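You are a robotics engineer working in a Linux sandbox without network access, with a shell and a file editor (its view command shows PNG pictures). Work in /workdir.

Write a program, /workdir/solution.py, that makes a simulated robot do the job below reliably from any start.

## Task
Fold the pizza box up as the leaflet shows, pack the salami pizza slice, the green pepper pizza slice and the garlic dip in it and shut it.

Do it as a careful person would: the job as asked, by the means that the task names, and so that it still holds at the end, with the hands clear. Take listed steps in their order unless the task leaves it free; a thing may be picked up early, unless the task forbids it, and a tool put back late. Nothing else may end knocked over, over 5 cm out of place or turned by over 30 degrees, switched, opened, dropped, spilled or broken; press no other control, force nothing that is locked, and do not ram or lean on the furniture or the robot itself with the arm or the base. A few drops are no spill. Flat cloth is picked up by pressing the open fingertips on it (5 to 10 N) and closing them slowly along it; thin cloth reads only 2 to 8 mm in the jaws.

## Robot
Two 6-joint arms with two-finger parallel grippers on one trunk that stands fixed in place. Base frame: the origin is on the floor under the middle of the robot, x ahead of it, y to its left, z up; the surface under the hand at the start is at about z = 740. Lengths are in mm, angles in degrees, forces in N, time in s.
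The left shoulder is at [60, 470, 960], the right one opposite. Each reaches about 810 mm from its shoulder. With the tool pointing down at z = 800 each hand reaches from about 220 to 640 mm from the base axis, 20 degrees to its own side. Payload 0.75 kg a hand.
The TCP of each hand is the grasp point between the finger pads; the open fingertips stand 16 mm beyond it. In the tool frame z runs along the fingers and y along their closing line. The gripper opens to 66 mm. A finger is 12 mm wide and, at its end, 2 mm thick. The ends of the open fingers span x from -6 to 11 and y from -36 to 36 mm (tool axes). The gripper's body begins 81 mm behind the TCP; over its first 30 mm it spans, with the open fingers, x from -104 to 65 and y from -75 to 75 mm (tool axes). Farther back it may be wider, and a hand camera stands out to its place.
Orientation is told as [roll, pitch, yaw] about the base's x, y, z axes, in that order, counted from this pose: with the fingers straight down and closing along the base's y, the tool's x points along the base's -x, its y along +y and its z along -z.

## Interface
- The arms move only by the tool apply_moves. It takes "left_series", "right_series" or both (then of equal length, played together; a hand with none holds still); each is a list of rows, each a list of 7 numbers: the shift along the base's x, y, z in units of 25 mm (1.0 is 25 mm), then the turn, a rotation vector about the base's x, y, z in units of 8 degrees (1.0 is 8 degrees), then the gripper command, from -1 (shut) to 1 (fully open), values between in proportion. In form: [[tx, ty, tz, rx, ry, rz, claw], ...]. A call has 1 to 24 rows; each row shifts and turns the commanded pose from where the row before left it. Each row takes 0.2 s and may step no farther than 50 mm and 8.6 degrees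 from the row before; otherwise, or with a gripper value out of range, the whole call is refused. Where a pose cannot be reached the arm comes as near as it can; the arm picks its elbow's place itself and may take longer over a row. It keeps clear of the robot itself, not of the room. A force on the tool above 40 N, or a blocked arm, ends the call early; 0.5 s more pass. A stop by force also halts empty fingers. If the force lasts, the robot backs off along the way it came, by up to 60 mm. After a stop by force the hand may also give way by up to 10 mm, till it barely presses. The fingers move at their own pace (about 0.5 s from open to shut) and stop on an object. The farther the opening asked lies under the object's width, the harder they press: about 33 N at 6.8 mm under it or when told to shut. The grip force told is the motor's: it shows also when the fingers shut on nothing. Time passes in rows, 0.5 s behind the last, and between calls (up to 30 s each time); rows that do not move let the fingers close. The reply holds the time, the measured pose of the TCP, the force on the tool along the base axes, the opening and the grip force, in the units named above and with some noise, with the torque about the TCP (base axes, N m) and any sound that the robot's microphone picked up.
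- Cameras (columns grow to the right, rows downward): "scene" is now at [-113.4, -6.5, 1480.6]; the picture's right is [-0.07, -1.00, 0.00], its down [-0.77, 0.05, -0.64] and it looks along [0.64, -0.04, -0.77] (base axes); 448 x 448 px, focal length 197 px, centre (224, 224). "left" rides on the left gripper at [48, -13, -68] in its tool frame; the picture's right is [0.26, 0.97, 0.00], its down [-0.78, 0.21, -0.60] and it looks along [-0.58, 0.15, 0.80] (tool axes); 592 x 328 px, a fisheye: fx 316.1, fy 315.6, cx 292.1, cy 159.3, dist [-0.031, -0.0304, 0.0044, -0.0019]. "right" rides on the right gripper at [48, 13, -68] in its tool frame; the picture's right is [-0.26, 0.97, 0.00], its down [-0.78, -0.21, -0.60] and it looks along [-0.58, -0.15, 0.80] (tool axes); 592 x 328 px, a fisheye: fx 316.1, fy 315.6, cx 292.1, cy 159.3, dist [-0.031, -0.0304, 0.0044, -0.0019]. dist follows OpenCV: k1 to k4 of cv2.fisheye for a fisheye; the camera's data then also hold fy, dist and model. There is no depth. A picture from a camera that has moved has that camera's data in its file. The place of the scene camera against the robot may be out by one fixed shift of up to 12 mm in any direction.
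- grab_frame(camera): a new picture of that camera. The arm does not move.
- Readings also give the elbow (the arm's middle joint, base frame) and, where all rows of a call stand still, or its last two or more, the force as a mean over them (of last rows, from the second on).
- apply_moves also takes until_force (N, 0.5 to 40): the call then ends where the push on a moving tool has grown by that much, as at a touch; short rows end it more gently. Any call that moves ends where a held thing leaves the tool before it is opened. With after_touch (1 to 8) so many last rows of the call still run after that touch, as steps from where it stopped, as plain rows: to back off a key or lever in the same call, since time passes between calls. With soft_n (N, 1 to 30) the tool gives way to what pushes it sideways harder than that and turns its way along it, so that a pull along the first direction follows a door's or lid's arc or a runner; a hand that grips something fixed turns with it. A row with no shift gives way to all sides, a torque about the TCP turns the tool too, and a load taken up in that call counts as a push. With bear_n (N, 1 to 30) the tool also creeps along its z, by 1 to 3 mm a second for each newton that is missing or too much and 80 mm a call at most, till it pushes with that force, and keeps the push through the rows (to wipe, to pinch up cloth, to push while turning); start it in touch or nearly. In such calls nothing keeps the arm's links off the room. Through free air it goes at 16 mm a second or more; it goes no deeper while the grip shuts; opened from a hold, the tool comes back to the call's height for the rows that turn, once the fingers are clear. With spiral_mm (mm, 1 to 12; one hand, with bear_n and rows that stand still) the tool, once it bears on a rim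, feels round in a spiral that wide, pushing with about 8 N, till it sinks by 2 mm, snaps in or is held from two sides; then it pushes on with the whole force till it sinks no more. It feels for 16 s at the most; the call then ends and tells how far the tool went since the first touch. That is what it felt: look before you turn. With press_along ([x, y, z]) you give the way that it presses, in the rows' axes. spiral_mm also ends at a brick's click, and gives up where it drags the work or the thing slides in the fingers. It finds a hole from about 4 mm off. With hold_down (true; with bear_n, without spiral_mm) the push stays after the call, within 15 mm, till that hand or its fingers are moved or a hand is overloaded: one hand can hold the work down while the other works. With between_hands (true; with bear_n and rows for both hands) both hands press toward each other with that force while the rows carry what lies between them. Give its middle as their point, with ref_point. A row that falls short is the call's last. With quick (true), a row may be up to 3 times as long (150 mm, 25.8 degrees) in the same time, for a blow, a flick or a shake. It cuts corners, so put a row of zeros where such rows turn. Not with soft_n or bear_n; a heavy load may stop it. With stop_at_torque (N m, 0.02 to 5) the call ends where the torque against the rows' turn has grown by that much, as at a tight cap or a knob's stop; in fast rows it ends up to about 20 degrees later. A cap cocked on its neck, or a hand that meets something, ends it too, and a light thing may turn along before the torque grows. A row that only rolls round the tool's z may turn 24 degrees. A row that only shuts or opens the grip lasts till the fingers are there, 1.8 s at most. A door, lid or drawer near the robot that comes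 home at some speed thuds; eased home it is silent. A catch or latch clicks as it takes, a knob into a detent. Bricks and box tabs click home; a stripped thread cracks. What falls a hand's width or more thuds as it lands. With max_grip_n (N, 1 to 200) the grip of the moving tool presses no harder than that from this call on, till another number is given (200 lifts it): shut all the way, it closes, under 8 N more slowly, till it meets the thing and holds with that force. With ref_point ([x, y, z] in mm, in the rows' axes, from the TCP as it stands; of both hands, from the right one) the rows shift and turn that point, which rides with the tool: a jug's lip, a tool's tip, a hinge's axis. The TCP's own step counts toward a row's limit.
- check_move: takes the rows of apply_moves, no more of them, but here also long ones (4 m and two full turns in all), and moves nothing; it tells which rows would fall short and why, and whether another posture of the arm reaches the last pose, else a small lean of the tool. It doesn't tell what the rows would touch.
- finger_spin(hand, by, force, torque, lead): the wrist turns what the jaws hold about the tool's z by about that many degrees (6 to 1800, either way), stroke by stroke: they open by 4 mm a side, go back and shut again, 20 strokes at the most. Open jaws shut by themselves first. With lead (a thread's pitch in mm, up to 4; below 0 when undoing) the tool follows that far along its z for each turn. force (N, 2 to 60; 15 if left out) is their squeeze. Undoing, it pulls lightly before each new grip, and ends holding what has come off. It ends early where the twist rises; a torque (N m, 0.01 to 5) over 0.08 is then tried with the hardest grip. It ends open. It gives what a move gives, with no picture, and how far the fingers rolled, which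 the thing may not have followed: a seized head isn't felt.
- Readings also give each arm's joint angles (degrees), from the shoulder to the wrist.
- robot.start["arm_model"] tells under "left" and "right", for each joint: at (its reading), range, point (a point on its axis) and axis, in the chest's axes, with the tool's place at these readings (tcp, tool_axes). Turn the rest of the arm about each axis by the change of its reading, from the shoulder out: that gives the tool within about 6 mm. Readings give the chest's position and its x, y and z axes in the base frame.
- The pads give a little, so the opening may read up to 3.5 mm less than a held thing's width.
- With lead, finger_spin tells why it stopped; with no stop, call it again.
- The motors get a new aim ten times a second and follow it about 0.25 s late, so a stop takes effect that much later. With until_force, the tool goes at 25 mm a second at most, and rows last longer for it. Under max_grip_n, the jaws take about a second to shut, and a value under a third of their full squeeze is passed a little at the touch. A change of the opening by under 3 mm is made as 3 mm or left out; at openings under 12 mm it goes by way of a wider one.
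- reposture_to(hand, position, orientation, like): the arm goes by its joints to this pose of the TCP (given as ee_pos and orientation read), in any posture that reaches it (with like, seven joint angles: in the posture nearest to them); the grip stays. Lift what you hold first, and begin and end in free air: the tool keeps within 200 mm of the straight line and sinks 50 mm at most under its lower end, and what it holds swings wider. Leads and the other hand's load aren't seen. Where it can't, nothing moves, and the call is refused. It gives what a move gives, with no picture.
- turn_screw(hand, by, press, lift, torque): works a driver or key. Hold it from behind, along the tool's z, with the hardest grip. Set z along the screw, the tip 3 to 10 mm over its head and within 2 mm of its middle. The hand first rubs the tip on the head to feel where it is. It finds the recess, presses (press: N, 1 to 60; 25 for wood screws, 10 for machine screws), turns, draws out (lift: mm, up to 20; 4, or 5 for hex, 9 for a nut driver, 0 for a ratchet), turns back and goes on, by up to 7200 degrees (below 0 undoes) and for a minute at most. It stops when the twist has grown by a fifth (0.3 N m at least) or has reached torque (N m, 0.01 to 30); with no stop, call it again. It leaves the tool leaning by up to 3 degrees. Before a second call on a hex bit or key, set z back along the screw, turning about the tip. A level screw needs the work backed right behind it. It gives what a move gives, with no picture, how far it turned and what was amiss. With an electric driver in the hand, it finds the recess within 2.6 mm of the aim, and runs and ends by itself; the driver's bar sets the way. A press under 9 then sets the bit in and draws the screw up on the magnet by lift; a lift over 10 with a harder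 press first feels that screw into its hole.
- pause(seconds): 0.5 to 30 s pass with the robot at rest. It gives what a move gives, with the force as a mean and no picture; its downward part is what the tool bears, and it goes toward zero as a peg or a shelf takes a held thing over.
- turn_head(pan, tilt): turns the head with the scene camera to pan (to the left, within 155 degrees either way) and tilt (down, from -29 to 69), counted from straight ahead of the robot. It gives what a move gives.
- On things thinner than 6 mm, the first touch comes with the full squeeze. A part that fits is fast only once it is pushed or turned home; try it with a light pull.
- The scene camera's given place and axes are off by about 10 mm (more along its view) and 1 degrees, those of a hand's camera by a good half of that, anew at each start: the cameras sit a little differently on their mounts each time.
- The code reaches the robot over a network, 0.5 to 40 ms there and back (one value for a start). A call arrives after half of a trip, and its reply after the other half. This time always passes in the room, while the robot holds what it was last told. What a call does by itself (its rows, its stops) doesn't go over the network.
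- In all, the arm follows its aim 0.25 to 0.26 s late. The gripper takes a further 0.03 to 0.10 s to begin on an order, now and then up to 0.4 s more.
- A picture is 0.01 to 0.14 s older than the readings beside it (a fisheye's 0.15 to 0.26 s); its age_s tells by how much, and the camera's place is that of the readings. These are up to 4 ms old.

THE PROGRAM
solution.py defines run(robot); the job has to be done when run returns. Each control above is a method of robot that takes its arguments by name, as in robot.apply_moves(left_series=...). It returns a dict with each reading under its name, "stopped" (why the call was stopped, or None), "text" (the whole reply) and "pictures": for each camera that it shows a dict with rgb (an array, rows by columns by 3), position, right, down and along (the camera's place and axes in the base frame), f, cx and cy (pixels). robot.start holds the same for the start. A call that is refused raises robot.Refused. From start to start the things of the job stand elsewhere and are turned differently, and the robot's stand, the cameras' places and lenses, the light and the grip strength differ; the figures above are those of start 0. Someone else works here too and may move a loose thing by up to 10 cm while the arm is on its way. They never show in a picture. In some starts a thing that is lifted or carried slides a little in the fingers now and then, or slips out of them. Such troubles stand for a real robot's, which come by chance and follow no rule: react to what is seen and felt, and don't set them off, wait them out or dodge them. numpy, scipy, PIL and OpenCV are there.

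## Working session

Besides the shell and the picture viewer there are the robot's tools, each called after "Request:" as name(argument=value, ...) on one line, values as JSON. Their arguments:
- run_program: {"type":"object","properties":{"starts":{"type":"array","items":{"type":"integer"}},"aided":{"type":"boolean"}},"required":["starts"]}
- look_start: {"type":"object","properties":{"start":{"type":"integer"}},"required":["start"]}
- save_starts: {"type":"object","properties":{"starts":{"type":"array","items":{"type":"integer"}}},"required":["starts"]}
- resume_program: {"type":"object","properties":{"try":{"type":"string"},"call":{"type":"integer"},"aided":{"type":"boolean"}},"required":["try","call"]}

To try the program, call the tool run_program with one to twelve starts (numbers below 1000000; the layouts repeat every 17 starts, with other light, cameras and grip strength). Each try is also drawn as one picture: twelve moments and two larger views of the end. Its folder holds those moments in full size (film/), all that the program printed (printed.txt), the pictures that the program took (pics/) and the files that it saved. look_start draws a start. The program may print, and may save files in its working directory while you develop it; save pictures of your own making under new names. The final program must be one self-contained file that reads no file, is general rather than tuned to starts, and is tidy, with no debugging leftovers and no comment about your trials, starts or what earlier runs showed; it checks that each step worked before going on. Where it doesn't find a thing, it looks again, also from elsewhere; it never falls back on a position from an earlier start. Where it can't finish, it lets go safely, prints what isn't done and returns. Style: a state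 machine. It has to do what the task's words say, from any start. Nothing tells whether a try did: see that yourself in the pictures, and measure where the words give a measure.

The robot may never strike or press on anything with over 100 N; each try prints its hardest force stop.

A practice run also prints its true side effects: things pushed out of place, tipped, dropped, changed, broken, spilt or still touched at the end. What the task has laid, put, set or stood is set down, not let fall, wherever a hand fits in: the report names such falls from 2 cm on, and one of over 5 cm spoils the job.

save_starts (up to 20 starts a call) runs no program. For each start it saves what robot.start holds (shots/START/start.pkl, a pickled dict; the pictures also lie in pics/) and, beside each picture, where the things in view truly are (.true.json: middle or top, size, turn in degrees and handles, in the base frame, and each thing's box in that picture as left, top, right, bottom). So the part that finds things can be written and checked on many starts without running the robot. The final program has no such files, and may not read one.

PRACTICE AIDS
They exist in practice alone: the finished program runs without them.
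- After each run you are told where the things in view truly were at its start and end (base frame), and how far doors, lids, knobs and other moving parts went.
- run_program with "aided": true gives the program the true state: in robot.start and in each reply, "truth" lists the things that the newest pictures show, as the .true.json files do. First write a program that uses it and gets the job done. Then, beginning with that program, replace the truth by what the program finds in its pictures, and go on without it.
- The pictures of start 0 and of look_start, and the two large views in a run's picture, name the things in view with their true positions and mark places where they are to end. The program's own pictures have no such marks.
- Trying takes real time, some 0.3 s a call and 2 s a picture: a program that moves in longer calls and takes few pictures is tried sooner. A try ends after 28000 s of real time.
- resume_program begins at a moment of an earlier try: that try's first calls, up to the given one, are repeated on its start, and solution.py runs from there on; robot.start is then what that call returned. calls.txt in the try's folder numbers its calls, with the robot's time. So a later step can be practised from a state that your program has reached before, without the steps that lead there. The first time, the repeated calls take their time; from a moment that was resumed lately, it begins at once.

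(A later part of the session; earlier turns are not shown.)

```bash
cd /workdir && cat src/f_tray.py src/g_lid.py src/h_room.py
```

```text
# ---------------------------------------------------------------- ears and the front wall

def axes_from(fingers, closing):
    """Tool axes with the fingers pointing one way and closing along another."""
    closing = unit(closing - (closing @ fingers) * fingers)
    return np.column_stack([np.cross(closing, fingers), closing, fingers])


def facing(toward, lean):
    """Tool axes that lean away from a level direction, with the camera's side up and the jaws across it."""
    R = axes_from(toward * sin(lean) - UP * cos(lean), np.cross(UP, toward))
    return R if R[:, 0] @ toward > 0 else R @ rot_z(180)


def either_way(hand, poses):
    """The poses, or the same with the hand turned round, whichever suits the arm better."""
    return max(poses, [(p, R @ rot_z(180)) for p, R in poses], key=hand.ease)


def pin_poses(belief, hand, spot, least=20):
    """The way down for a shut hand that leans toward its own shoulder."""
    point = belief.place(vec(*spot, 3))
    back = hand.homeward(point)
    leans = [axes_from(-UP * cos(lean) - back * sin(lean), np.cross(back, UP)) for lean in range(least, 41, 5)]
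    return max(([(point + 75 * UP, R), (point, R)] for R in leans), key=lambda poses: min(11, hand.ease(poses)))


def pin(belief, hand, spot, force, least=20):
    """Press the card to the table."""
    point, R = pin_poses(belief, hand, spot, least)[-1]
    hand.travel(point + 8 * UP, R, width=0).settle(3)
    hand.move(point - UP, force=-3 * UP, rows=2).move(point, force=-force * UP, rows=2).run()


def ear_poses(belief, hand, name, angles):
    side, end = (1 if '+' in name else -1), (1 if 'back' in name else -1)
    poses = []
    for angle in angles:
        R, origin = belief.panel(name, **{name: angle})
        poses.append((origin + R @ vec(side * 118, end * 123, 0), axes_from(-side * R[:, 0], R[:, 2])))
    return either_way(hand, poses)


def fold_ear(belief, hand, name, angle, hold):
    """Take an ear by its faces and turn it well past square, so that it springs back to square."""
    start = belief.angle(name)
    there, back = np.linspace(start, angle, int(abs(angle - start) / 8) + 2), np.linspace(angle, 0.58 * angle, 8)[1:]
    poses = ear_poses(belief, hand, name, np.r_[there, back])
    point, R = poses[0]
    hand.travel(point - 32 * R[:, 2], R, width=30).settle().move(point).settle()
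    hand.move(width=0, rows=4).attempt(max_grip_n=CARD_GRIP)
    hand.note('ear')
    for point, R in poses[1:len(there)]:
        hand.move(point, R, turn=8.2)
    hand.attempt()
    hand.wait(hold)
    hand.note('turned')
    for point, R in poses[len(there):]:
        hand.move(point, R, turn=8.2)
    hand.move(width=22, rows=2).move(point - 32 * R[:, 2]).attempt()


def wall_grip(belief, hand, motion):
    """The hand's poses in that grip on a standing side wall with which it best follows a motion of the box.

    `motion` gives, for the wall on either side, the rotations and origins that the box is to go through.
    The poses end where the arm can follow no farther.
    """
    options = []
    for name, s in (('side+', 1), ('side-', -1)):
        turn, origin = belief.panel(name)
        for v, lean, flip in itertools.product((0, -40, 40), (0, -20, 20), (0, 180)) if belief.angle(name) > 65 else ():
            spot = belief.local(origin + turn @ vec(s * 115, v, 0))
            held = rot_z(-belief.x[38]) @ axes_from(turn @ vec(-s * cos(lean), sin(lean), 0), turn[:, 2]) @ rot_z(flip)
            poses = [(place + R @ spot, R @ held) for R, place in motion(s)]
            margins = [min(25, margin) for margin in hand.margins(poses) if margin > 4]
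            options.append((len(margins), margins[-1:], poses[:len(margins)]))
    return max(options, key=lambda option: option[:2])[2]


def take_wall(hand, poses):
    if len(poses) < 2:
        raise Trouble('no wall of the box is within reach')
    point, R = poses[0]
    hand.travel(point - 40 * R[:, 2], R, width=40, height=90).settle().move(point).settle()
    hand.move(width=0, rows=4).attempt(max_grip_n=CARD_GRIP)


def leave_wall(hand):
    hand.move(width=40, rows=3).move(hand.goal() - 50 * hand.aim[1][:, 2]).attempt()


def carry(belief, hand, way):
    """Slide the box by a side wall along a way of poses, as far as one grip allows."""
    poses = wall_grip(belief, hand, lambda s: [(rot_z(yaw), vec(x, y, belief.x[39])) for x, y, yaw in way])
    take_wall(hand, poses)
    for point, R in poses[1:]:
        hand.move(point, R, turn=8)
    hand.move(rows=2).attempt()
    belief.x[36:39] = way[len(poses) - 1]
    belief.loosen(6, 3)
    leave_wall(hand)


def drag(belief, hand, goal):
    """Slide the flat blank to a place under the fingertips."""
    shift = np.r_[goal[:2] - belief.x[36:38], 0]
    ways = [pin_poses(belief, hand, spot, 0) for spot in ((0, 0), (40, 0), (-40, 0), (0, -50))]
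    point, R = max(ways, key=lambda way: min(10, hand.ease(way + [(way[1][0] + shift, way[1][1])])))[1]
    hand.travel(point + 8 * UP, R, width=40).settle(3).move(point, force=-10 * UP, rows=3)
    hand.move(point + shift, force=-10 * UP + 4 * unit(shift), step=15).move(force=-10 * UP).move(hand.goal() + 70 * UP)
    belief.x[36:38] += 0.8 * shift[:2]
    belief.loosen(8 + norm(shift) / 12, 5)
    hand.run(True)


def tipping(belief, hand):
    """The hand's poses on a side wall with the blank flat, and with that side lifted."""
    def rolled(s):
        turns = [rot_z(belief.x[38]) @ rot_y(-s * angle) for angle in (0, 10)]
        return [(R, belief.place(vec(-s * 105, 0, 0)) + R @ vec(s * 105, 0, 0)) for R in turns]
    return wall_grip(belief, hand, rolled)


class Front:
    """The moves of one hand on the front wall, its top strip and the inner wall."""

    LEAN = 33
    KEYS = [((-205, 2), LEAN), ((-205, 75), LEAN), ((-130, 40), LEAN), ((-110, 70), 28), ((-60, 53), 28), ((-75, 20), -8),
            ((-88, 70), 0)]

    def __init__(self, belief, hand):
        self.belief, self.hand = belief, hand
        self.inward = belief.direction(vec(0, 1, 0))
        options = [belief.direction(axes_from(vec(sin(lean), 0, -cos(lean)), vec(0, way, 0)))
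                   for lean in (0, -8, 8, -16, 16, -24, 24) for way in (1, -1)]
        self.upright = max(options, key=lambda R: min(8, self.ease(R)))
        self.inner = np.sign(self.upright[:, 1] @ self.inward)

    def ease(self, upright):
        return self.hand.ease([(self.belief.place(vec(0, *spot)), rot(self.belief.direction(vec(outward, 0, 0))) @ upright)
                               for spot, outward in self.KEYS])

    def lean(self, outward):
        return rot(self.belief.direction(vec(outward, 0, 0))) @ self.upright

    def touch(self, front, top, inner, lever, off=HALF_CARD):
        turn, origin = self.belief.panel('inner', front=front, top=top, inner=inner)
        return origin + turn @ vec(0, -147.5 - lever, -off)

    def push(self, inward, down):
        return inward * self.inward - down * UP

    def angles(self):
        return vec(*[self.belief.angle(name) for name in ('front', 'top', 'inner')])

    def bear(self, front, top, inner, lever, force, rows=1):
        """Put the outer finger under the plate at these angles; while the plate is flatter than the pad, its end rests on it."""
        slope = front + top + inner
        gap = (45.5 - lever) * math.tan(math.radians(max(0, 90 - self.LEAN - slope)))
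        self.hand.move(self.touch(front, top, inner, lever, HALF_CARD + gap), rows=rows,
                       force=self.push(force * sin(slope), -force * cos(slope)))

    def holding_pose(self):
        return self.belief.place(vec(0, -110, 3)), facing(-self.inward, 35)

    def hold_down(self, helper):
        """The other hand reaches between the ears and presses the front wall to the table."""
        point, R = self.holding_pose()
        helper.travel(point + 12 * UP - 4 * self.inward, R, width=0, height=90).settle(3)
        helper.move(point - UP, force=-3 * UP, rows=2).move(point, force=self.push(-4, 24), rows=2).run()

    def scoop(self, helper):
        """While the other hand tips the blank, the outer finger slips under the end of the inner wall."""
        hand = self.hand
        hand.travel(self.belief.place(vec(0, -208, 9)), self.lean(self.LEAN), at=fingertip(30, -self.inner), width=30).settle(3)
        poses = tipping(self.belief, helper)
        take_wall(helper, poses)
        helper.move(*poses[1], rows=3).run()
        hand.move(self.belief.place(vec(0, -204, 3))).settle().move(self.belief.place(vec(0, -186, 3)), rows=3)
        hand.move(self.belief.place(vec(0, -185, 7))).run()
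        hand.note('under')
        helper.move(*poses[0], rows=3)
        leave_wall(helper)

    def bend_top(self):
        """The outer finger bends the plate up on the crease of the top strip, which has to give before the next one."""
        for top in (12, 18, 25, 33, 42, 52, 62):
            self.bear(0, top, min(12, top / 2), np.interp(top, (10, 60), (37, 26)), 7, rows=2)
        self.hand.run()
        self.hand.note('bent')
        for top in (45, 30, 18):
            self.bear(0, top, 0, 35, 0)
        self.hand.run()

    def raise_wall(self):
        for front, top in ((2, 30), (8, 42), (16, 50), (27, 52), (38, 52), (50, 52), (62, 52), (74, 52), (84, 52)):
            self.bear(front, top, 8, 33, 4, rows=2 if front < 20 else 1)
            if front in (16, 50, 84):
                self.hand.run()
                self.hand.note('raise%d' % front)
        for front, top in ((68, 42), (52, 32), (36, 22)):
            self.bear(front, top, 0, 33, 0)
        self.hand.move(self.hand.goal() - 10 * self.inward).move(self.hand.goal() - 40 * self.hand.aim[1][:, 2]).run()

    def straddle(self, top, inner, lean, down, squeeze=3):
        """The inner fingertip bears on the inner wall while the outer finger backs the front wall."""
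        tip = self.touch(90, top, inner, 33)
        _, v, z = self.belief.local(tip)
        width = (v + 93) / cos(lean) if lean > 0 else (v + 93) * cos(lean) + (z - 50) * sin(lean)
        self.hand.move(tip, self.lean(lean), at=fingertip(width, self.inner), width=max(0, width - squeeze),
                       force=self.push(2, down), rows=2)

    def roll(self):
        """The inner finger rolls the inner wall over the ears and down; the outer one backs the front wall."""
        hand, start = self.hand, self.angles()
        hand.travel(self.touch(*start, 32) - 22 * self.inward, self.lean(28), at=fingertip(48, self.inner), width=44, height=110).settle()
        for front, top, inner, lean in ((45, 28, 2, 28), (58, 36, 4, 28), (70, 44, 6, 26), (80, 52, 8, 22), (85, 62, 10, 18), (87, 74, 11, 14), (88, 86, 12, 10)):
            push, slope = 2 + top / 14, front + top + inner
            hand.move(self.touch(front, top, inner + start[2], 30), self.lean(lean), force=self.push(push * sin(slope), -push * cos(slope)), rows=2)
        hand.attempt(max_grip_n=200)
        hand.note('up')
        for inner, lean, down in ((20, 5, 11), (32, 0, 11), (43, -5, 9), (53, -8, 7)):
            self.straddle(97, inner, lean, down, 0)
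        hand.attempt()
        hand.note('down')
        for top, inner, lean, down in ((92, 68, -6, 2), (84, 82, -2, 0), (78, 94, 2, 0), (76, 104, 6, 0), (90, 90, 0, 5)):
            self.straddle(top, inner, lean, down, 9)
            hand.attempt()
            hand.note('in%d' % inner)
        hand.move(at=TIP, width=30, rows=2).move(hand.goal() + 60 * UP).attempt()


# ---------------------------------------------------------------- the lid

def front_pose(belief, u=0):
    return belief.place(vec(u, -86, 53)), facing(belief.direction(vec(0, 1, 0)), 30)


def press_front(belief, hand, force, u=0):
    """Both fingertips press on top of the rolled front wall."""
    point, R = front_pose(belief, u)
    hand.travel(point + 10 * UP, R, at=vec(-2.3, 0, 16), width=24, height=100).settle(3)
    hand.move(point, force=-3 * UP, rows=2).move(force=-force * UP, rows=2).attempt()


class Lid:
    """The moves of one hand on the back wall and the lid. Their angle is the sum of both creases."""

    NOSE = vec(7.6, 0, 16)

    def __init__(self, belief, hand):
        self.belief, self.hand = belief, hand
        self.forward = belief.direction(vec(0, -1, 0))

    def angle(self):
        return self.belief.angle('back') + self.belief.angle('lid')

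    def spot(self, angle, along):
        back = min(angle - self.belief.angle('lid'), 90)
        turn, origin = self.belief.panel('lid', back=back, lid=angle - back)
        return origin + turn @ vec(0, 140.5 + along, -HALF_CARD)

    def lifting(self):
        options = []
        for name, s in (('wing+', 1), ('wing-', -1)):
            poses = []
            for angle in (0, 10, 20, 30, 40, 50, 60, 70, 55, 40, 25):
                turn, origin = self.belief.panel(name, back=angle * 0.85, lid=angle * 0.15, **{name: 90})
                lag = 15 + angle / 4
                poses.append((origin + turn @ vec(s * 111, 232, 0), axes_from(turn @ vec(-s * cos(lag), -sin(lag), 0), turn[:, 2])))
            options.append(either_way(self.hand, poses))
        return max(options, key=self.hand.ease)

    def lift(self):
        """Take a wing by its faces and lift the lid off the table with it."""
        poses = self.lifting()
        take_wall(self.hand, poses)
        for point, R in poses[1:]:
            self.hand.move(point, R)
        self.hand.attempt()
        leave_wall(self.hand)

    def contact(self, angle):
        """The pose of the shut fingers that bear on the lid from behind; while it is low, its end rests on their flank."""
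        lean = np.interp(angle, (15, 40, 100, 180), (28, 40, 40, 22))
        depth, slope = np.interp(angle, (10, 25, 60, 100, 180), (28, 36, 36, 53, 13)), max(angle, 101 - lean)
        return self.spot(angle, 173) - depth * (UP * sin(slope) - self.forward * cos(slope)), facing(self.forward, lean)

    def ease(self):
        point, R = self.contact(15)
        return self.hand.ease([(point - 40 * self.forward, R)] + [self.contact(angle) for angle in (15, 45, 75, 105, 135, 160, 180)])

    def lean_on(self, angle, force=2.0, rows=1):
        self.hand.move(*self.contact(angle), at=self.NOSE, rows=rows, force=force * (self.forward * sin(angle) + UP * cos(angle)))

    def get_under(self):
        point, R = self.contact(self.angle())
        self.hand.travel(point - 40 * self.forward, R, at=self.NOSE, width=0).settle(4)
        self.hand.move(point, rows=2)

    def push(self, start, end):
        for angle in np.linspace(start, end, int(abs(end - start) / 6) + 2)[1:]:
            self.lean_on(angle)
        return self.hand


# ---------------------------------------------------------------- the table

class Room:
    """A map from the scene camera: where the table is and what stands on it."""

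    CELL, CORNER, SHAPE = 5.0, vec(100, -1000), (400, 220)
    STAND = 125

    def __init__(self, view):
        self.offset = np.zeros(2)
        colour = np.dstack([self.from_above(view, view.colour[..., k]) for k in range(3)])
        tint = colour / (colour.sum(2, keepdims=True) + 1)
        green = (tint[..., 1] > tint[..., 0] + 0.05) & (tint[..., 1] > tint[..., 2] + 0.02) & (colour[..., 1] > 50)
        if green.any():
            green &= np.linalg.norm(tint - np.median(tint[green], 0), axis=2) < 0.06
        green = green.astype(np.uint8)
        _, labels, stats, _ = cv2.connectedComponentsWithStats(self.opened(green, 3))
        patches = (labels > 0) & (stats[labels, cv2.CC_STAT_AREA] > 2000)
        if not patches.any():
            raise Trouble('the table is not in view')
        hull = cv2.convexHull(cv2.findNonZero(patches.astype(np.uint8)))
        self.top = cv2.fillConvexPoly(np.zeros(self.SHAPE, np.uint8), hull, 1)
        self.taken = self.top * (1 - green)
        self.depth = self.distances(self.top) - self.distances(1 - self.top)
        self.gaps = None

    def cells(self, points):
        return (points[..., :2] - self.offset - self.CORNER) / self.CELL

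    def from_above(self, view, image):
        x, y = np.meshgrid(np.arange(self.SHAPE[1]) + 0.5, np.arange(self.SHAPE[0]) + 0.5)
        xy = np.stack([x, y], -1) * self.CELL + self.CORNER
        return sample(image, view.project(np.dstack([xy, np.full(self.SHAPE, TABLE)])))

    def distances(self, mask):
        return cv2.distanceTransform(mask, cv2.DIST_L2, 5) * self.CELL

    @staticmethod
    def opened(mask, size):
        return cv2.morphologyEx(mask, cv2.MORPH_OPEN, np.ones((size, size), np.uint8))

    def outline(self, view, belief):
        return shadow(lambda points: (view.on_level(view.project(points), TABLE)[:, :2] - self.CORNER) / self.CELL,
                      belief.frames(), self.SHAPE)

    def find_box(self, view, belief):
        """The pose at which the card, folded as far as it is, best covers the brown on the table."""
        card = (self.from_above(view, card_mask(view)) * self.top).astype(np.float32)
        if self.gaps is not None:
            card = np.where(self.gaps > 0, card, np.minimum(card, 0))
        column, row, best = self.SHAPE[1] // 2, self.SHAPE[0] // 2, None
        for turns in (range(0, 360, 5), range(-4, 5)):
            around, matches = 0 if best is None else best[1], []
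            for yaw in turns:
                shape = self.outline(view, belief.variant(np.r_[self.CORNER + self.CELL * vec(column, row), around + yaw]))
                kernel = 2.0 * shape - cv2.dilate(shape, np.ones((11, 11), np.uint8))
                x, y, width, height = cv2.boundingRect((kernel != 0).astype(np.uint8))
                score = cv2.filter2D(card, -1, kernel[y:y + height, x:x + width], anchor=(column - x, row - y),
                                     borderType=cv2.BORDER_CONSTANT) / abs(kernel).sum()
                matches.append((score.max(), around + yaw, cv2.minMaxLoc(score)[3]))
            best = max(matches)
            column, row = best[2]
        if best[0] < 0.4:
            raise Trouble('the box is not in view')
        return np.r_[self.CORNER + self.CELL * vec(column, row), wrap(best[1])]

    def mark_things(self, view, belief):
        """All on the table that is neither its top nor the box is to be kept clear of."""
        box = cv2.dilate(self.outline(view, belief), np.ones((5, 5), np.uint8))
        self.gaps = self.distances(1 - self.opened(self.taken * (1 - box), 7))

    def bare(self, points):
        """Which of these points lie on free table."""
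        at = self.cells(points)
        return (sample(self.depth, at) > 15) & (sample(self.gaps, at) > 15)

    def backdrop(self, view):
        """Which pixels of a picture have free table behind them."""
        pixels = np.dstack(np.meshgrid(np.arange(2, view.width, 4.0), np.arange(2, view.height, 4.0)))
        return cv2.resize(self.bare(view.on_level(pixels, TABLE)).astype(np.float32), (view.width, view.height))

    def inside(self, points):
        """How far the worst of these points lies inside the table's edge."""
        return sample(self.depth, self.cells(np.atleast_2d(points))).min()

    def clearance(self, points):
        """How far the worst of these points is from the things on the table and from the robot's stand."""
        at = self.cells(points).clip(1, np.array(self.SHAPE[::-1]) - 1)
        return min(sample(self.gaps, at).min(), points[:, 0].min() - self.STAND + 15)

    def slack(self, card, pose):
        """By how much the card, given as points in the box's frame, is clear of things and safe from falling."""
        return min(self.clearance(card @ rot_z(pose[2]).T + np.r_[pose[:2], 0]) - 15, self.inside(pose[:2]) - 35)

    def route(self, belief, goal):
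        """Poses that take the box to a goal clear of all; a large turn is made where there is room for it."""
        start, card = belief.x[36:39].copy(), belief.local(belief.edge_points())[::3]
        turn = wrap(goal[2] - start[2])
        ways = [(0, [start, np.r_[goal[:2], start[2] + turn]])]
        if abs(turn) > 1:
            middle = (card.min(0) + card.max(0)) * vec(0, 0.5, 0)
            for x, y, angle in itertools.product(range(380, 521, 20), range(-600, -99, 25),
                                                 (turn, turn - 360 * np.sign(turn)) if abs(turn) > 120 else (turn,)):
                arc = [np.r_[vec(x, y) - (rot_z(yaw) @ middle)[:2], yaw] for yaw in start[2] + np.linspace(0, angle, 13)]
                ways.append((norm(arc[0] - start) + norm(arc[-1][:2] - goal[:2]) + abs(angle),
                             [start] + arc + [np.r_[goal[:2], start[2] + angle]]))
        needed, best = min(10, self.slack(card, start), self.slack(card, goal)) - 3, (-math.inf, None)
        for _, stops in sorted(ways, key=lambda way: way[0]):
            if min(self.slack(card, stop) for stop in stops) > best[0]:
                way = [a + (b - a) * t for a, b in zip(stops, stops[1:])
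                       for t in np.linspace(0, 1, int(max(norm((b - a)[:2]) / 22, abs(b - a)[2] / 5.5)) + 2)[1:]]
                best = max(best, (min(self.slack(card, pose) for pose in way), [start] + way), key=lambda pair: pair[0])
            if best[0] >= needed:
                break
        if best[0] < needed - 20:
            raise Trouble('there is no room to move the box')
        return best[1]
```

```bash
cd /workdir && cat src/j_job.py; cat dev/aid.py dev/mk.sh dev/sub.py; cat dev/e46.py
```

```text
# ---------------------------------------------------------------- the job

EARS = ('front ear+', 'front ear-', 'back ear-', 'back ear+')
BASE_SPOT, LID_SPOT, LID_END = (0, 20), (0, 215), (0, 300)


def one_of(crease, *angles, spread=8):
    return [{crease: (angle, spread)} for angle in angles]


def chain(creases, *states, spread=7):
    return [{crease: (angle, spread) for crease, angle in zip(creases, state)} for state in states]


class Job:
    """A state machine: each state looks, acts, checks the outcome and returns the state to go on with."""

    def __init__(self, robot):
        self.robot, self.belief, self.room = robot, Belief(), None
        self.left, self.right = Hand(robot, self.belief, 'left'), Hand(robot, self.belief, 'right')
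        self.guesses, self.pinned, self.lost = [{}], None, True
        self.state, self.visits, self.troubles = 'survey', collections.Counter(), collections.Counter()

    def run(self):
        while self.state != 'done':
            self.visits[self.state] += 1
            if self.visits[self.state] > 7 or self.troubles[self.state] > 4:
                print('Not done: the step "%s" did not work, and what follows it is left.' % self.state)
                break
            try:
                if self.lost and self.room:
                    self.find_again()
                self.state = getattr(self, self.state)()
            except Trouble as trouble:
                print('%s: %s' % (self.state, trouble))
                self.troubles[self.state] += 1
                self.withdraw()
        self.withdraw()

    # ------------------------------------------------------------ looking

    def vantage(self, hand, u, v, z=120, heading=None):
        point = self.belief.place(vec(u, v, z))
        return hand.vantage(point, -hand.homeward(point) if heading is None else self.belief.direction(vec(*heading, 0)))

    def look(self, hand, pose):
        """Fit the box to the hand's picture from a pose, which is asked for anew if the box has moved."""
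        belief = self.belief
        for _ in range(3):
            hand.travel(*pose(), width=66).run(True)
            view, before = hand.picture(), belief.x[36:38].copy()
            fit = belief.explain(view, hand.name, hand.joints(), self.guesses, self.room)
            self.note(hand, view, fit)
            if fit.count < 15 or fit.share < 0.7:
                raise Trouble('the box does not look as it should')
            belief.accept(fit)
            hand.aim = hand.pose()
            if all(belief.spread(crease) < 0.75 * spread for crease, (_, spread) in self.guesses[0].items()):
                self.guesses = [{}]
            if norm(belief.x[36:38] - before) < 20:
                return

    def peek(self, hand, *where, **heading):
        self.look(hand, lambda: self.vantage(hand, *where, **heading))

    def scene(self):
        """A picture of the table with the hands out of the way; the head turns elsewhere after each failure."""
        self.park(self.left, self.right)
        pan, tilt = ((0, 55), (-18, 60), (18, 48))[sum(self.troubles.values()) % 3]
        self.robot.turn_head(pan=pan, tilt=tilt)
        return View(self.robot.grab_frame(camera='scene')['pictures']['scene'])

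    def locate(self, view):
        pose = self.room.find_box(view, self.belief) + np.r_[self.room.offset, 0]
        for index, value, spread in zip((36, 37, 38), pose, (14, 14, 3)):
            self.belief.assume(index, value, spread)
        return pose

    def find_again(self):
        self.locate(self.scene())
        self.peek(self.right, 0, 0, 150)
        self.lost = False

    # ------------------------------------------------------------ moving the hands and the box

    def park(self, *hands):
        for hand in hands:
            point = vec(310, 560 * SIDE[hand.name], 940)
            if norm(hand.goal(TIP) - point) > 30:
                hand.move(hand.goal() - 15 * hand.aim[1][:, 2])
                hand.travel(point, DOWNWARD, width=66, height=130).run(True)
        if self.left in hands:
            self.pinned = None

    def withdraw(self):
        """Let go of whatever is held and take both hands away."""
        self.lost, self.pinned = True, None
        for hand in (self.right, self.left):
            for _ in range(3):
                try:
                    hand.restart()
                    hand.move(width=min(66, hand.opening() + 12), rows=2).attempt()
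                    self.park(hand)
                    break
                except Trouble as trouble:
                    print('withdrawing: %s' % trouble)

    def hold(self, spot):
        if self.pinned != spot or norm(self.left.point(TIP) - self.belief.place(vec(*spot, 3))) > 25:
            self.peek(self.left, 0, 320 if spot[1] > 100 else -60)
            pin(self.belief, self.left, spot, 27)
            self.pinned = spot

    def flat(self):
        return max(self.belief.angle('side+'), self.belief.angle('side-')) < 65

    def best_pose(self, need, usual):
        """The pose near a usual one that leaves the next step most reach and room (None: as it is), and its cost."""
        belief, now = self.belief, self.belief.x[36:39]
        card, flat, usual = belief.local(belief.edge_points())[::3], self.flat(), vec(*usual)

        def distance(pose):
            return norm(pose[:2] - usual[:2]) / 20 + (0 if flat else abs(wrap(pose[2] - usual[2])) / 8)

        def cost(pose):
            slack = self.room.slack(card, pose) - 10
            return distance(pose) + max(0, 10 - (min(slack, need(belief.variant(pose))) if slack > -20 else slack - 60))

        least, best = cost(now) - 5, None
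        yaws = [now[2]] if flat else usual[2] + np.arange(-24, 25, 8)
        for pose in sorted((vec(usual[0] + dx, usual[1] + dy, yaw) for dx in range(-75, 136, 15)
                            for dy in range(-120, 121, 20) for yaw in yaws), key=distance):
            if distance(pose) > least:
                break
            if (value := cost(pose)) < least:
                least, best = value, pose
        return best, least

    def arrange(self, need, *usual):
        for _ in range(4):
            goal, _ = self.best_pose(need, usual)
            if goal is None:
                return
            self.park(self.left)
            self.peek(self.right, 0, 0)
            if self.flat():
                drag(self.belief, self.right, goal)
            else:
                carry(self.belief, self.right, self.room.route(self.belief, goal))
            self.peek(self.right, 0, 0)

    def flap_need(self, name, spot):
        def need(belief):
            flap = Flap(belief, self.right, name)
            return min(flap.ease(), self.left.ease(pin_poses(belief, self.left, spot)),
                       self.room.inside(flap.place(flap.length + 8, 0)))
        return need

    def ears_need(self, belief):
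        return min(self.left.ease(pin_poses(belief, self.left, LID_END)),
                   *[self.right.ease(ear_poses(belief, self.right, name, (0, 55, 110, 165))) for name in EARS])

    def front_need(self, belief):
        front = Front(belief, self.left)
        return min(front.ease(front.upright) + 2, self.right.ease([front.holding_pose()]), self.left.ease([front_pose(belief)]),
                   *[self.room.inside(belief.place(vec(u, 0, 0))) + 20 for u in (-88, 88)])

    def lid_need(self, belief):
        lid = Lid(belief, self.right)
        slots = [(belief.place(vec(u, 0, 10)), DOWNWARD) for u in (-36, 36)]
        return min(lid.ease(), self.right.ease(lid.lifting()), self.left.ease([front_pose(belief)]), self.left.ease(slots) + 5)

    def crease(self, name, goal, presses, spot, *usual):
        """Crack a flat flap, sweep it up and press it over, till it stays at the goal by itself."""
        def flap():
            return Flap(self.belief, self.right, name)

        out, presses = -40 if self.belief.angle(name) > 78 else 15, list(presses)
        for _ in range(14):
            if self.guesses == [{}]:
                self.arrange(self.flap_need(name, spot), *usual)
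            self.hold(spot)
            self.look(self.right, lambda: flap().hover(out))
            angle, out = self.belief.angle(name), 15
            if angle >= goal - (0 if presses else 6) and self.belief.spread(name) < 5:
                return
            if self.belief.spread(name) >= 5:
                out = -40
            elif self.best_pose(self.flap_need(name, spot), usual)[0] is not None:
                continue
            elif angle < 14:
                self.guesses = one_of(name, 28, 4)
                flap().crack()
            elif angle < 62:
                self.guesses = one_of(name, 70, 45, 22)
                flap().sweep(140)
            elif presses:
                self.guesses, out = one_of(name, goal + 4, 70, 45), -40
                flap().press_over(*presses.pop(0))
            else:
                break
        raise Trouble('the %s does not stay up' % name)

    # ------------------------------------------------------------ the states

    def survey(self):
        self.room = None
        view = self.scene()
        self.room = room = Room(view)
        pose = self.locate(view)
        room.mark_things(view, self.belief)
        for u, v, z, heading in ((0, 0, 170, (0.7, 0.7)), (0, -40, 120, (0.8, -0.6)), (20, 60, 110, (-0.2, 1))):
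            self.peek(self.right, u, v, z, heading=heading)
        room.offset, self.lost = self.belief.x[36:38] - pose[:2], False
        return 'fold_sides'

    def fold_sides(self):
        usual = (420, -285, 0)
        for name in sorted(('side+', 'side-'), key=lambda side: (side not in self.guesses[0],
                                                                 self.best_pose(self.flap_need(side, LID_SPOT), usual)[1])):
            if self.belief.angle(name) < 76 or name in self.guesses[0]:
                self.crease(name, 82, [(141, 30), (142, 30), (142, 30)], LID_SPOT, *usual)
        return 'fold_ears'

    def fold_ears(self):
        for name in EARS:
            s, end = (1 if '+' in name else -1), (1 if 'back' in name else -1)
            for attempt in range(4):
                if self.belief.angle(name) > 86 and name not in self.guesses[0]:
                    break
                self.arrange(self.ears_need, 405, -295, 0)
                self.hold(LID_END)
                self.guesses = one_of(name, self.belief.angle(name), -35, spread=6)
                self.peek(self.right, s * -10, end * 70, 75, heading=(s * 0.8, end * 0.6))
                self.guesses = one_of(name, self.belief.angle(name), 60, 92)
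                fold_ear(self.belief, self.right, name, 160 + 2 * attempt, 8 + 7 * attempt)
                self.guesses = one_of(name, 92, 60, 0, spread=6)
                self.peek(self.right, s * -10, end * 70, 75, heading=(s * 0.8, end * 0.6))
                self.guesses = [{}]
            else:
                raise Trouble('the %s does not stay in' % name)
        return 'raise_front'

    def raise_front(self):
        belief, left, right = self.belief, self.left, self.right
        self.arrange(self.front_need, 375, -90, 173)
        self.peek(right, 0, -60)
        self.peek(left, 0, -240, 110, heading=(0, 1))
        front = Front(belief, left)
        self.guesses = chain(('front', 'top', 'inner'), (33, 33, 0), (0, 30, 0), (33, 0, 0), (0, 0, 0))
        front.scoop(right)
        front.hold_down(right)
        front.bend_top()
        right.move(right.goal() + 20 * UP).move(right.goal() + 60 * UP + 60 * front.inward).run(True)
        pin(belief, right, (0, 45), 24, 15)
        front.raise_wall()
        self.peek(left, 0, -220, 130, heading=(0, 1))
        return 'roll_front' if belief.angle('front') > 18 else 'raise_front'

    def roll_front(self):
        belief, left = self.belief, self.left
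        if norm(self.right.goal(TIP) - belief.place(vec(0, 45, 3))) > 25:
            self.peek(self.right, 0, 0)
            pin(belief, self.right, (0, 45), 24, 15)
            self.peek(left, 0, -220, 130, heading=(0, 1))
        self.guesses, left.clicks = chain(('front', 'top', 'inner'), (90, 80, 100), (55, 55, 40), (40, 40, 10)), 0
        Front(belief, left).roll()
        self.peek(left, 0, -170, 120, heading=(0, 1))
        return 'lock_front' if belief.angle('front') > 80 else 'roll_front'

    def lock_front(self):
        for u, force in ((0, 22), (35, 26), (-35, 26)):
            if self.left.clicks < 2 or u == 0:
                press_front(self.belief, self.left, force, u)
                self.left.move(self.left.goal() + 30 * UP, rows=2).run()
        if not self.left.clicks:
            return 'roll_front'
        for crease in ('front', 'top', 'inner', 'side+', 'side-', 'front ear+', 'front ear-'):
            self.belief.expect(crease, 90, 1.5)
        self.guesses = [{}]
        self.park(self.left)
        return 'crease_lid'

    def crease_lid(self):
        wing, flap = [(146, 8), (152, 15), (158, 25)], [(162, 25), (167, 30), (170, 30)]
        for name, goal, presses, usual in (('wing+', 87, wing, (430, -70, 180)), ('wing-', 87, wing, (420, -20, 173)),
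                                           ('flap', 100, flap, (420, -40, 175))):
            if self.belief.angle(name) < goal - 6 or name in self.guesses[0]:
                self.crease(name, goal, presses, BASE_SPOT, *usual)
        return 'raise_lid'

    def behind_lid(self):
        self.peek(self.right, 0, 340, 170 + self.belief.angle('back'), heading=(0, -1))

    def steady_front(self):
        self.peek(self.left, 0, -150, heading=(0, 1))
        press_front(self.belief, self.left, 22)

    def raise_lid(self):
        lid = Lid(self.belief, self.right)
        if lid.angle() < 10:
            self.arrange(self.lid_need, 400, 0, 180)
        self.steady_front()
        self.behind_lid()
        lid = Lid(self.belief, self.right)
        if lid.angle() < 10:
            self.guesses = chain(('back', 'lid'), (14, 0), (0, 0), spread=4)
            lid.lift()
        elif lid.angle() < 30:
            self.guesses = chain(('back', 'lid'), (42, 0), (30, 15), (14, 0))
            lid.get_under()
            lid.push(lid.angle(), 100)
            lid.push(100, 25).move(self.right.goal() - 50 * lid.forward).attempt()
        else:
            return 'pack'
        self.behind_lid()
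        return 'pack' if lid.angle() >= 30 else 'raise_lid'

    def pack(self):
        return 'shut'

    def shut(self):
        left, right = self.left, self.right
        self.steady_front()
        self.behind_lid()
        lid = Lid(self.belief, right)
        self.guesses = chain(('back', 'lid'), (88, 90), (60, 45), (45, 20), spread=5)
        lid.get_under()
        lid.push(lid.angle(), 150).run()
        left.move(left.goal() + 10 * UP).move(left.goal() + 80 * lid.forward + 30 * UP).run(True)
        lid.push(150, 180).attempt()
        right.note('down')
        lid.lean_on(183, 8, 3)
        right.move(force=right.force).attempt()
        right.wait(20)
        right.note('held')
        right.move(right.goal() + 40 * UP, rows=8).move(right.goal() + 60 * UP).run()
        self.park(right)
        self.peek(left, 0, -170, 90, heading=(0, 1))
        return 'done' if lid.angle() > 172 else 'shut'


def run(robot):
    Job(robot).run()

import pickle, traceback, time
np.set_printoptions(precision=1,suppress=True,linewidth=220)
NAMES={'right side':'side+','left side':'side-','right front ear':'front ear+','left front ear':'front ear-','right back ear':'back ear+','left back ear':'back ear-','front wall':'front','wall top':'top','inner wall':'inner','back wall':'back','lid':'lid','right lid wing':'wing+','left lid wing':'wing-','lid flap':'flap'}
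def ab(k): return ''.join(w[0] for w in k.split()[:-1])+(k.split()[-1][0] if ' ' in k else k[:2])+(k[-1] if k[-1] in '+-' else '')
_print=print; OUT=[]
def print(*a,**k):
    with open('log.txt','a') as f: _print(*a,**k,file=f)
class Logged:
    def __init__(s, robot):
        s._r = robot; s.start = robot.start; s.Refused = robot.Refused; s.log = [('start', {}, robot.start)]; s.T={}; s.now={}; s.n=0; s.clock=0; s._up(robot.start)
    def _up(s,r):
        t=r.get('truth'); t=(t['things'] if isinstance(t,dict) else t) or []; s.clock=r.get('clock',s.clock)
        s.now={NAMES.get(x['name'].replace('pizza box ',''),x['name']):x for x in t}; s.T.update(s.now)
    def __getattr__(s, name):
        if name.startswith('__'): raise AttributeError(name)
        f = getattr(s._r, name)
        def g(**kw):
            try: r = f(**kw)
            except s.Refused as e: print('REFUSED',str(e)[:200]); raise
            s.n+=1
            for line in r['text'].splitlines():
                if line.startswith('heard'): print('#%d'%s.n,line)
            if r.get('stopped'): print('#%d STOP'%s.n,r['stopped'][:90])
            if 'out of reach' in r['text']: print('#%d SHORT'%s.n,r['text'][r['text'].index('out of reach'):][:120].replace('\n',' '))
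            q={k:v for k,v in r.items() if k not in('text','truth')}; q['truth']={k:{a:b for a,b in v.items() if a in('centre','yaw','now')} for k,v in (s._up(r) or s.now).items()}
            if r.get('pictures'): q['pictures']={c:dict(p,rgb=cv2.imencode('.jpg',p['rgb'],[1,96,cv2.IMWRITE_JPEG_SAMPLING_FACTOR,0x111111])[1]) for c,p in r['pictures'].items()}
            q['n']=s.n; s.log.append((name, kw, q)); return r
        return g
    def ang(s,n): return s.T[n]['now'] if n in s.T else -99
    def state(s,only=None):
        b=s.now.get('pizza box')
        return ('%.0f,%.0f,%.0f y%.0f t%.0f '%(*b['centre'],b['yaw'],b.get('tilt',0)) if b else '')+' '.join('%s=%.0f'%(ab(k),s.now[k]['now']) for k in only or CREASES if k in s.now and abs(s.now[k]['now'])>1.5)
    def save(s):
        with open('log.pkl', 'wb') as f: pickle.dump(s.log, f)
def _fnote(f,tag):
    A=f.hand; B=f.belief; w=A.opening(); r=A.robot
    loc=lambda s:B.local(A.point(fingertip(w,s)))-f.middle
    i,o=loc(-f.outer),loc(f.outer); F=np.array(A.reading('wrist_force'))
    print('  #%d %s %s i%.0f,%.0f o%.0f,%.0f F%.0f,%.0f w%.0f/%.0f a%.0f'%(r.n,f.name,tag,i@f.out,i[2],o@f.out,o[2],F[2],F@B.direction(f.out),w,A.reading('finger_force'),r.ang(f.name)))
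Flap.note=_fnote
def _hnote(H,tag):
    B=H.belief; F=np.array(H.reading('wrist_force'))@rot_z(B.x[38])
    print('  #%d'%H.robot.n,tag,'p%.0f,%.0f,%.0f'%tuple(B.local(H.point())),'F%.0f,%.0f,%.0f'%tuple(F),'w%.0f/%.0f'%(H.opening(),H.reading('finger_force')),H.robot.state())
Hand.note=_hnote
def _jnote(J,H,view,fit):
    r=J.robot; B=J.belief; b=r.now.get('pizza box'); r.log.append(('note',('belief',H.name,H.joints(),B.x.copy(),B.cov.copy(),dict(B.mounts),J.guesses),{}))
    d=fit.x[36:39]-vec(*b['centre'][:2],b['yaw']) if b else np.zeros(3); d[2]=wrap(d[2])
    show=[k for k,c in enumerate(CREASES) if c in J.guesses[0] or (c in r.now and abs(fit.x[40+k]-r.ang(c))>8)]
    print(' #%d look %s n%d %.2f s%.1f at %.0f,%.0f,%.0f off %.0f,%.0f,%.1f z%.1f'%(r.n,H.name[0],fit.count,fit.share,fit.surprise,*fit.x[36:39],*d,fit.x[39]-740),
          ' '.join('%s=%.0f~%.0f(%.0f)'%(ab(CREASES[k]),fit.x[40+k],fit.cov[40+k,40+k]**.5,r.ang(CREASES[k])) for k in show))
Job.note=_jnote
import sys,types
_m=sys.modules['sol']=types.ModuleType('sol')
for _c in list(globals().values()):
    if isinstance(_c,type) and _c.__module__==Job.__module__ and _c is not Job: _c.__module__='sol'; setattr(_m,_c.__name__,_c)
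Job.__module__='sol'; _m.Job=Job
def ckpt(J,name):
    r=J.robot; hs=(J.left,J.right); keep=[(h.robot,h.reply) for h in hs]; J.robot=None
    for h in hs: h.robot=None; h.reply={k:v for k,v in h.reply.items() if k!='pictures'}
    pickle.dump((J,r.T,r.n),open('ck_%d.pkl'%r.n,'wb')); J.robot=r
    for h in hs: h.robot=r
    print('== %s CK %d t=%.0f'%(name,r.n,r.clock),r.state())
def load(r,path):
    J,T,r.n=pickle.load(open('/workdir/runs/'+path,'rb')); T.update(r.T); r.T=T; J.robot=r
    for h in (J.left,J.right): h.robot=r
    return J
UNTIL=None
class Enough(Exception): pass
def _wrap(name,is_state):
    f=getattr(Job,name)
    def g(J,*a,**k):
        if is_state and name==UNTIL: ckpt(J,name); raise Enough()
        ckpt(J,name+(' '+a[0] if a and isinstance(a[0],str) else '')); return f(J,*a,**k)
    setattr(Job,name,g)
for _n in ('survey','fold_sides','fold_ears','raise_front','roll_front','lock_front','crease_lid','raise_lid','pack','shut'): _wrap(_n,True)
_wrap('crease',False)
def main(r): Job(r).run()
def run(robot):
    r = Logged(robot); t=time.time()
    try: main(r)
    except Enough: pass
    except Exception: print(''.join(traceback.format_exc().splitlines(True)[-9:])); _print('CRASH')
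    finally: print('END t=%.0f real=%.0f'%(r.clock,time.time()-t),r.state()); r.save()
#!/bin/bash
cd /workdir; cat src/*.py dev/aid.py "$@" > solution.py; python3 -m py_compile solution.py && echo built
def sub(path, *pairs):
    path='/workdir/'+path; s=open(path).read()
    for a,b in zip(pairs[::2],pairs[1::2]):
        assert a in s,(path,a[:70])
        s=s.replace(a,b,1)
    open(path,'w').write(s)
def main(r):
    J=Job(r); J.state=J.survey(); L=J.left; J.park(J.right); J.peek(L,0,300)
    def snap(n): v=L.picture(); r.log.append(('note',('food',n,v.place,v.axes),{}))
    L.travel(*L.vantage(vec(330,320,960),vec(1,0,0))).run(True); snap('all')
    for n in ('salami pizza slice','green pepper pizza slice','garlic dip'):
        p=vec(*r.T[n]['centre'])
        try: L.travel(*L.vantage(vec(max(p[0],275),p[1]+55,p[2]+65),vec(0,-1,0))).run(True); snap(n)
        except Trouble as e: print(e)
    p=np.array(L.reading('ee_pos'))
    if p[0]<290:
      for x in (255,250,245,240,230,215):
        try: print('CHK',x,r._r.check_move(left_series=[[(x-p[0])/25,-2.2,(780-p[2])/25,0,0,0,1]])['text'][:160].replace('\n',' '))
        except r.Refused as e: print('CHK',x,'ref',str(e)[:160])
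        r.n+=1
    J.run()
```

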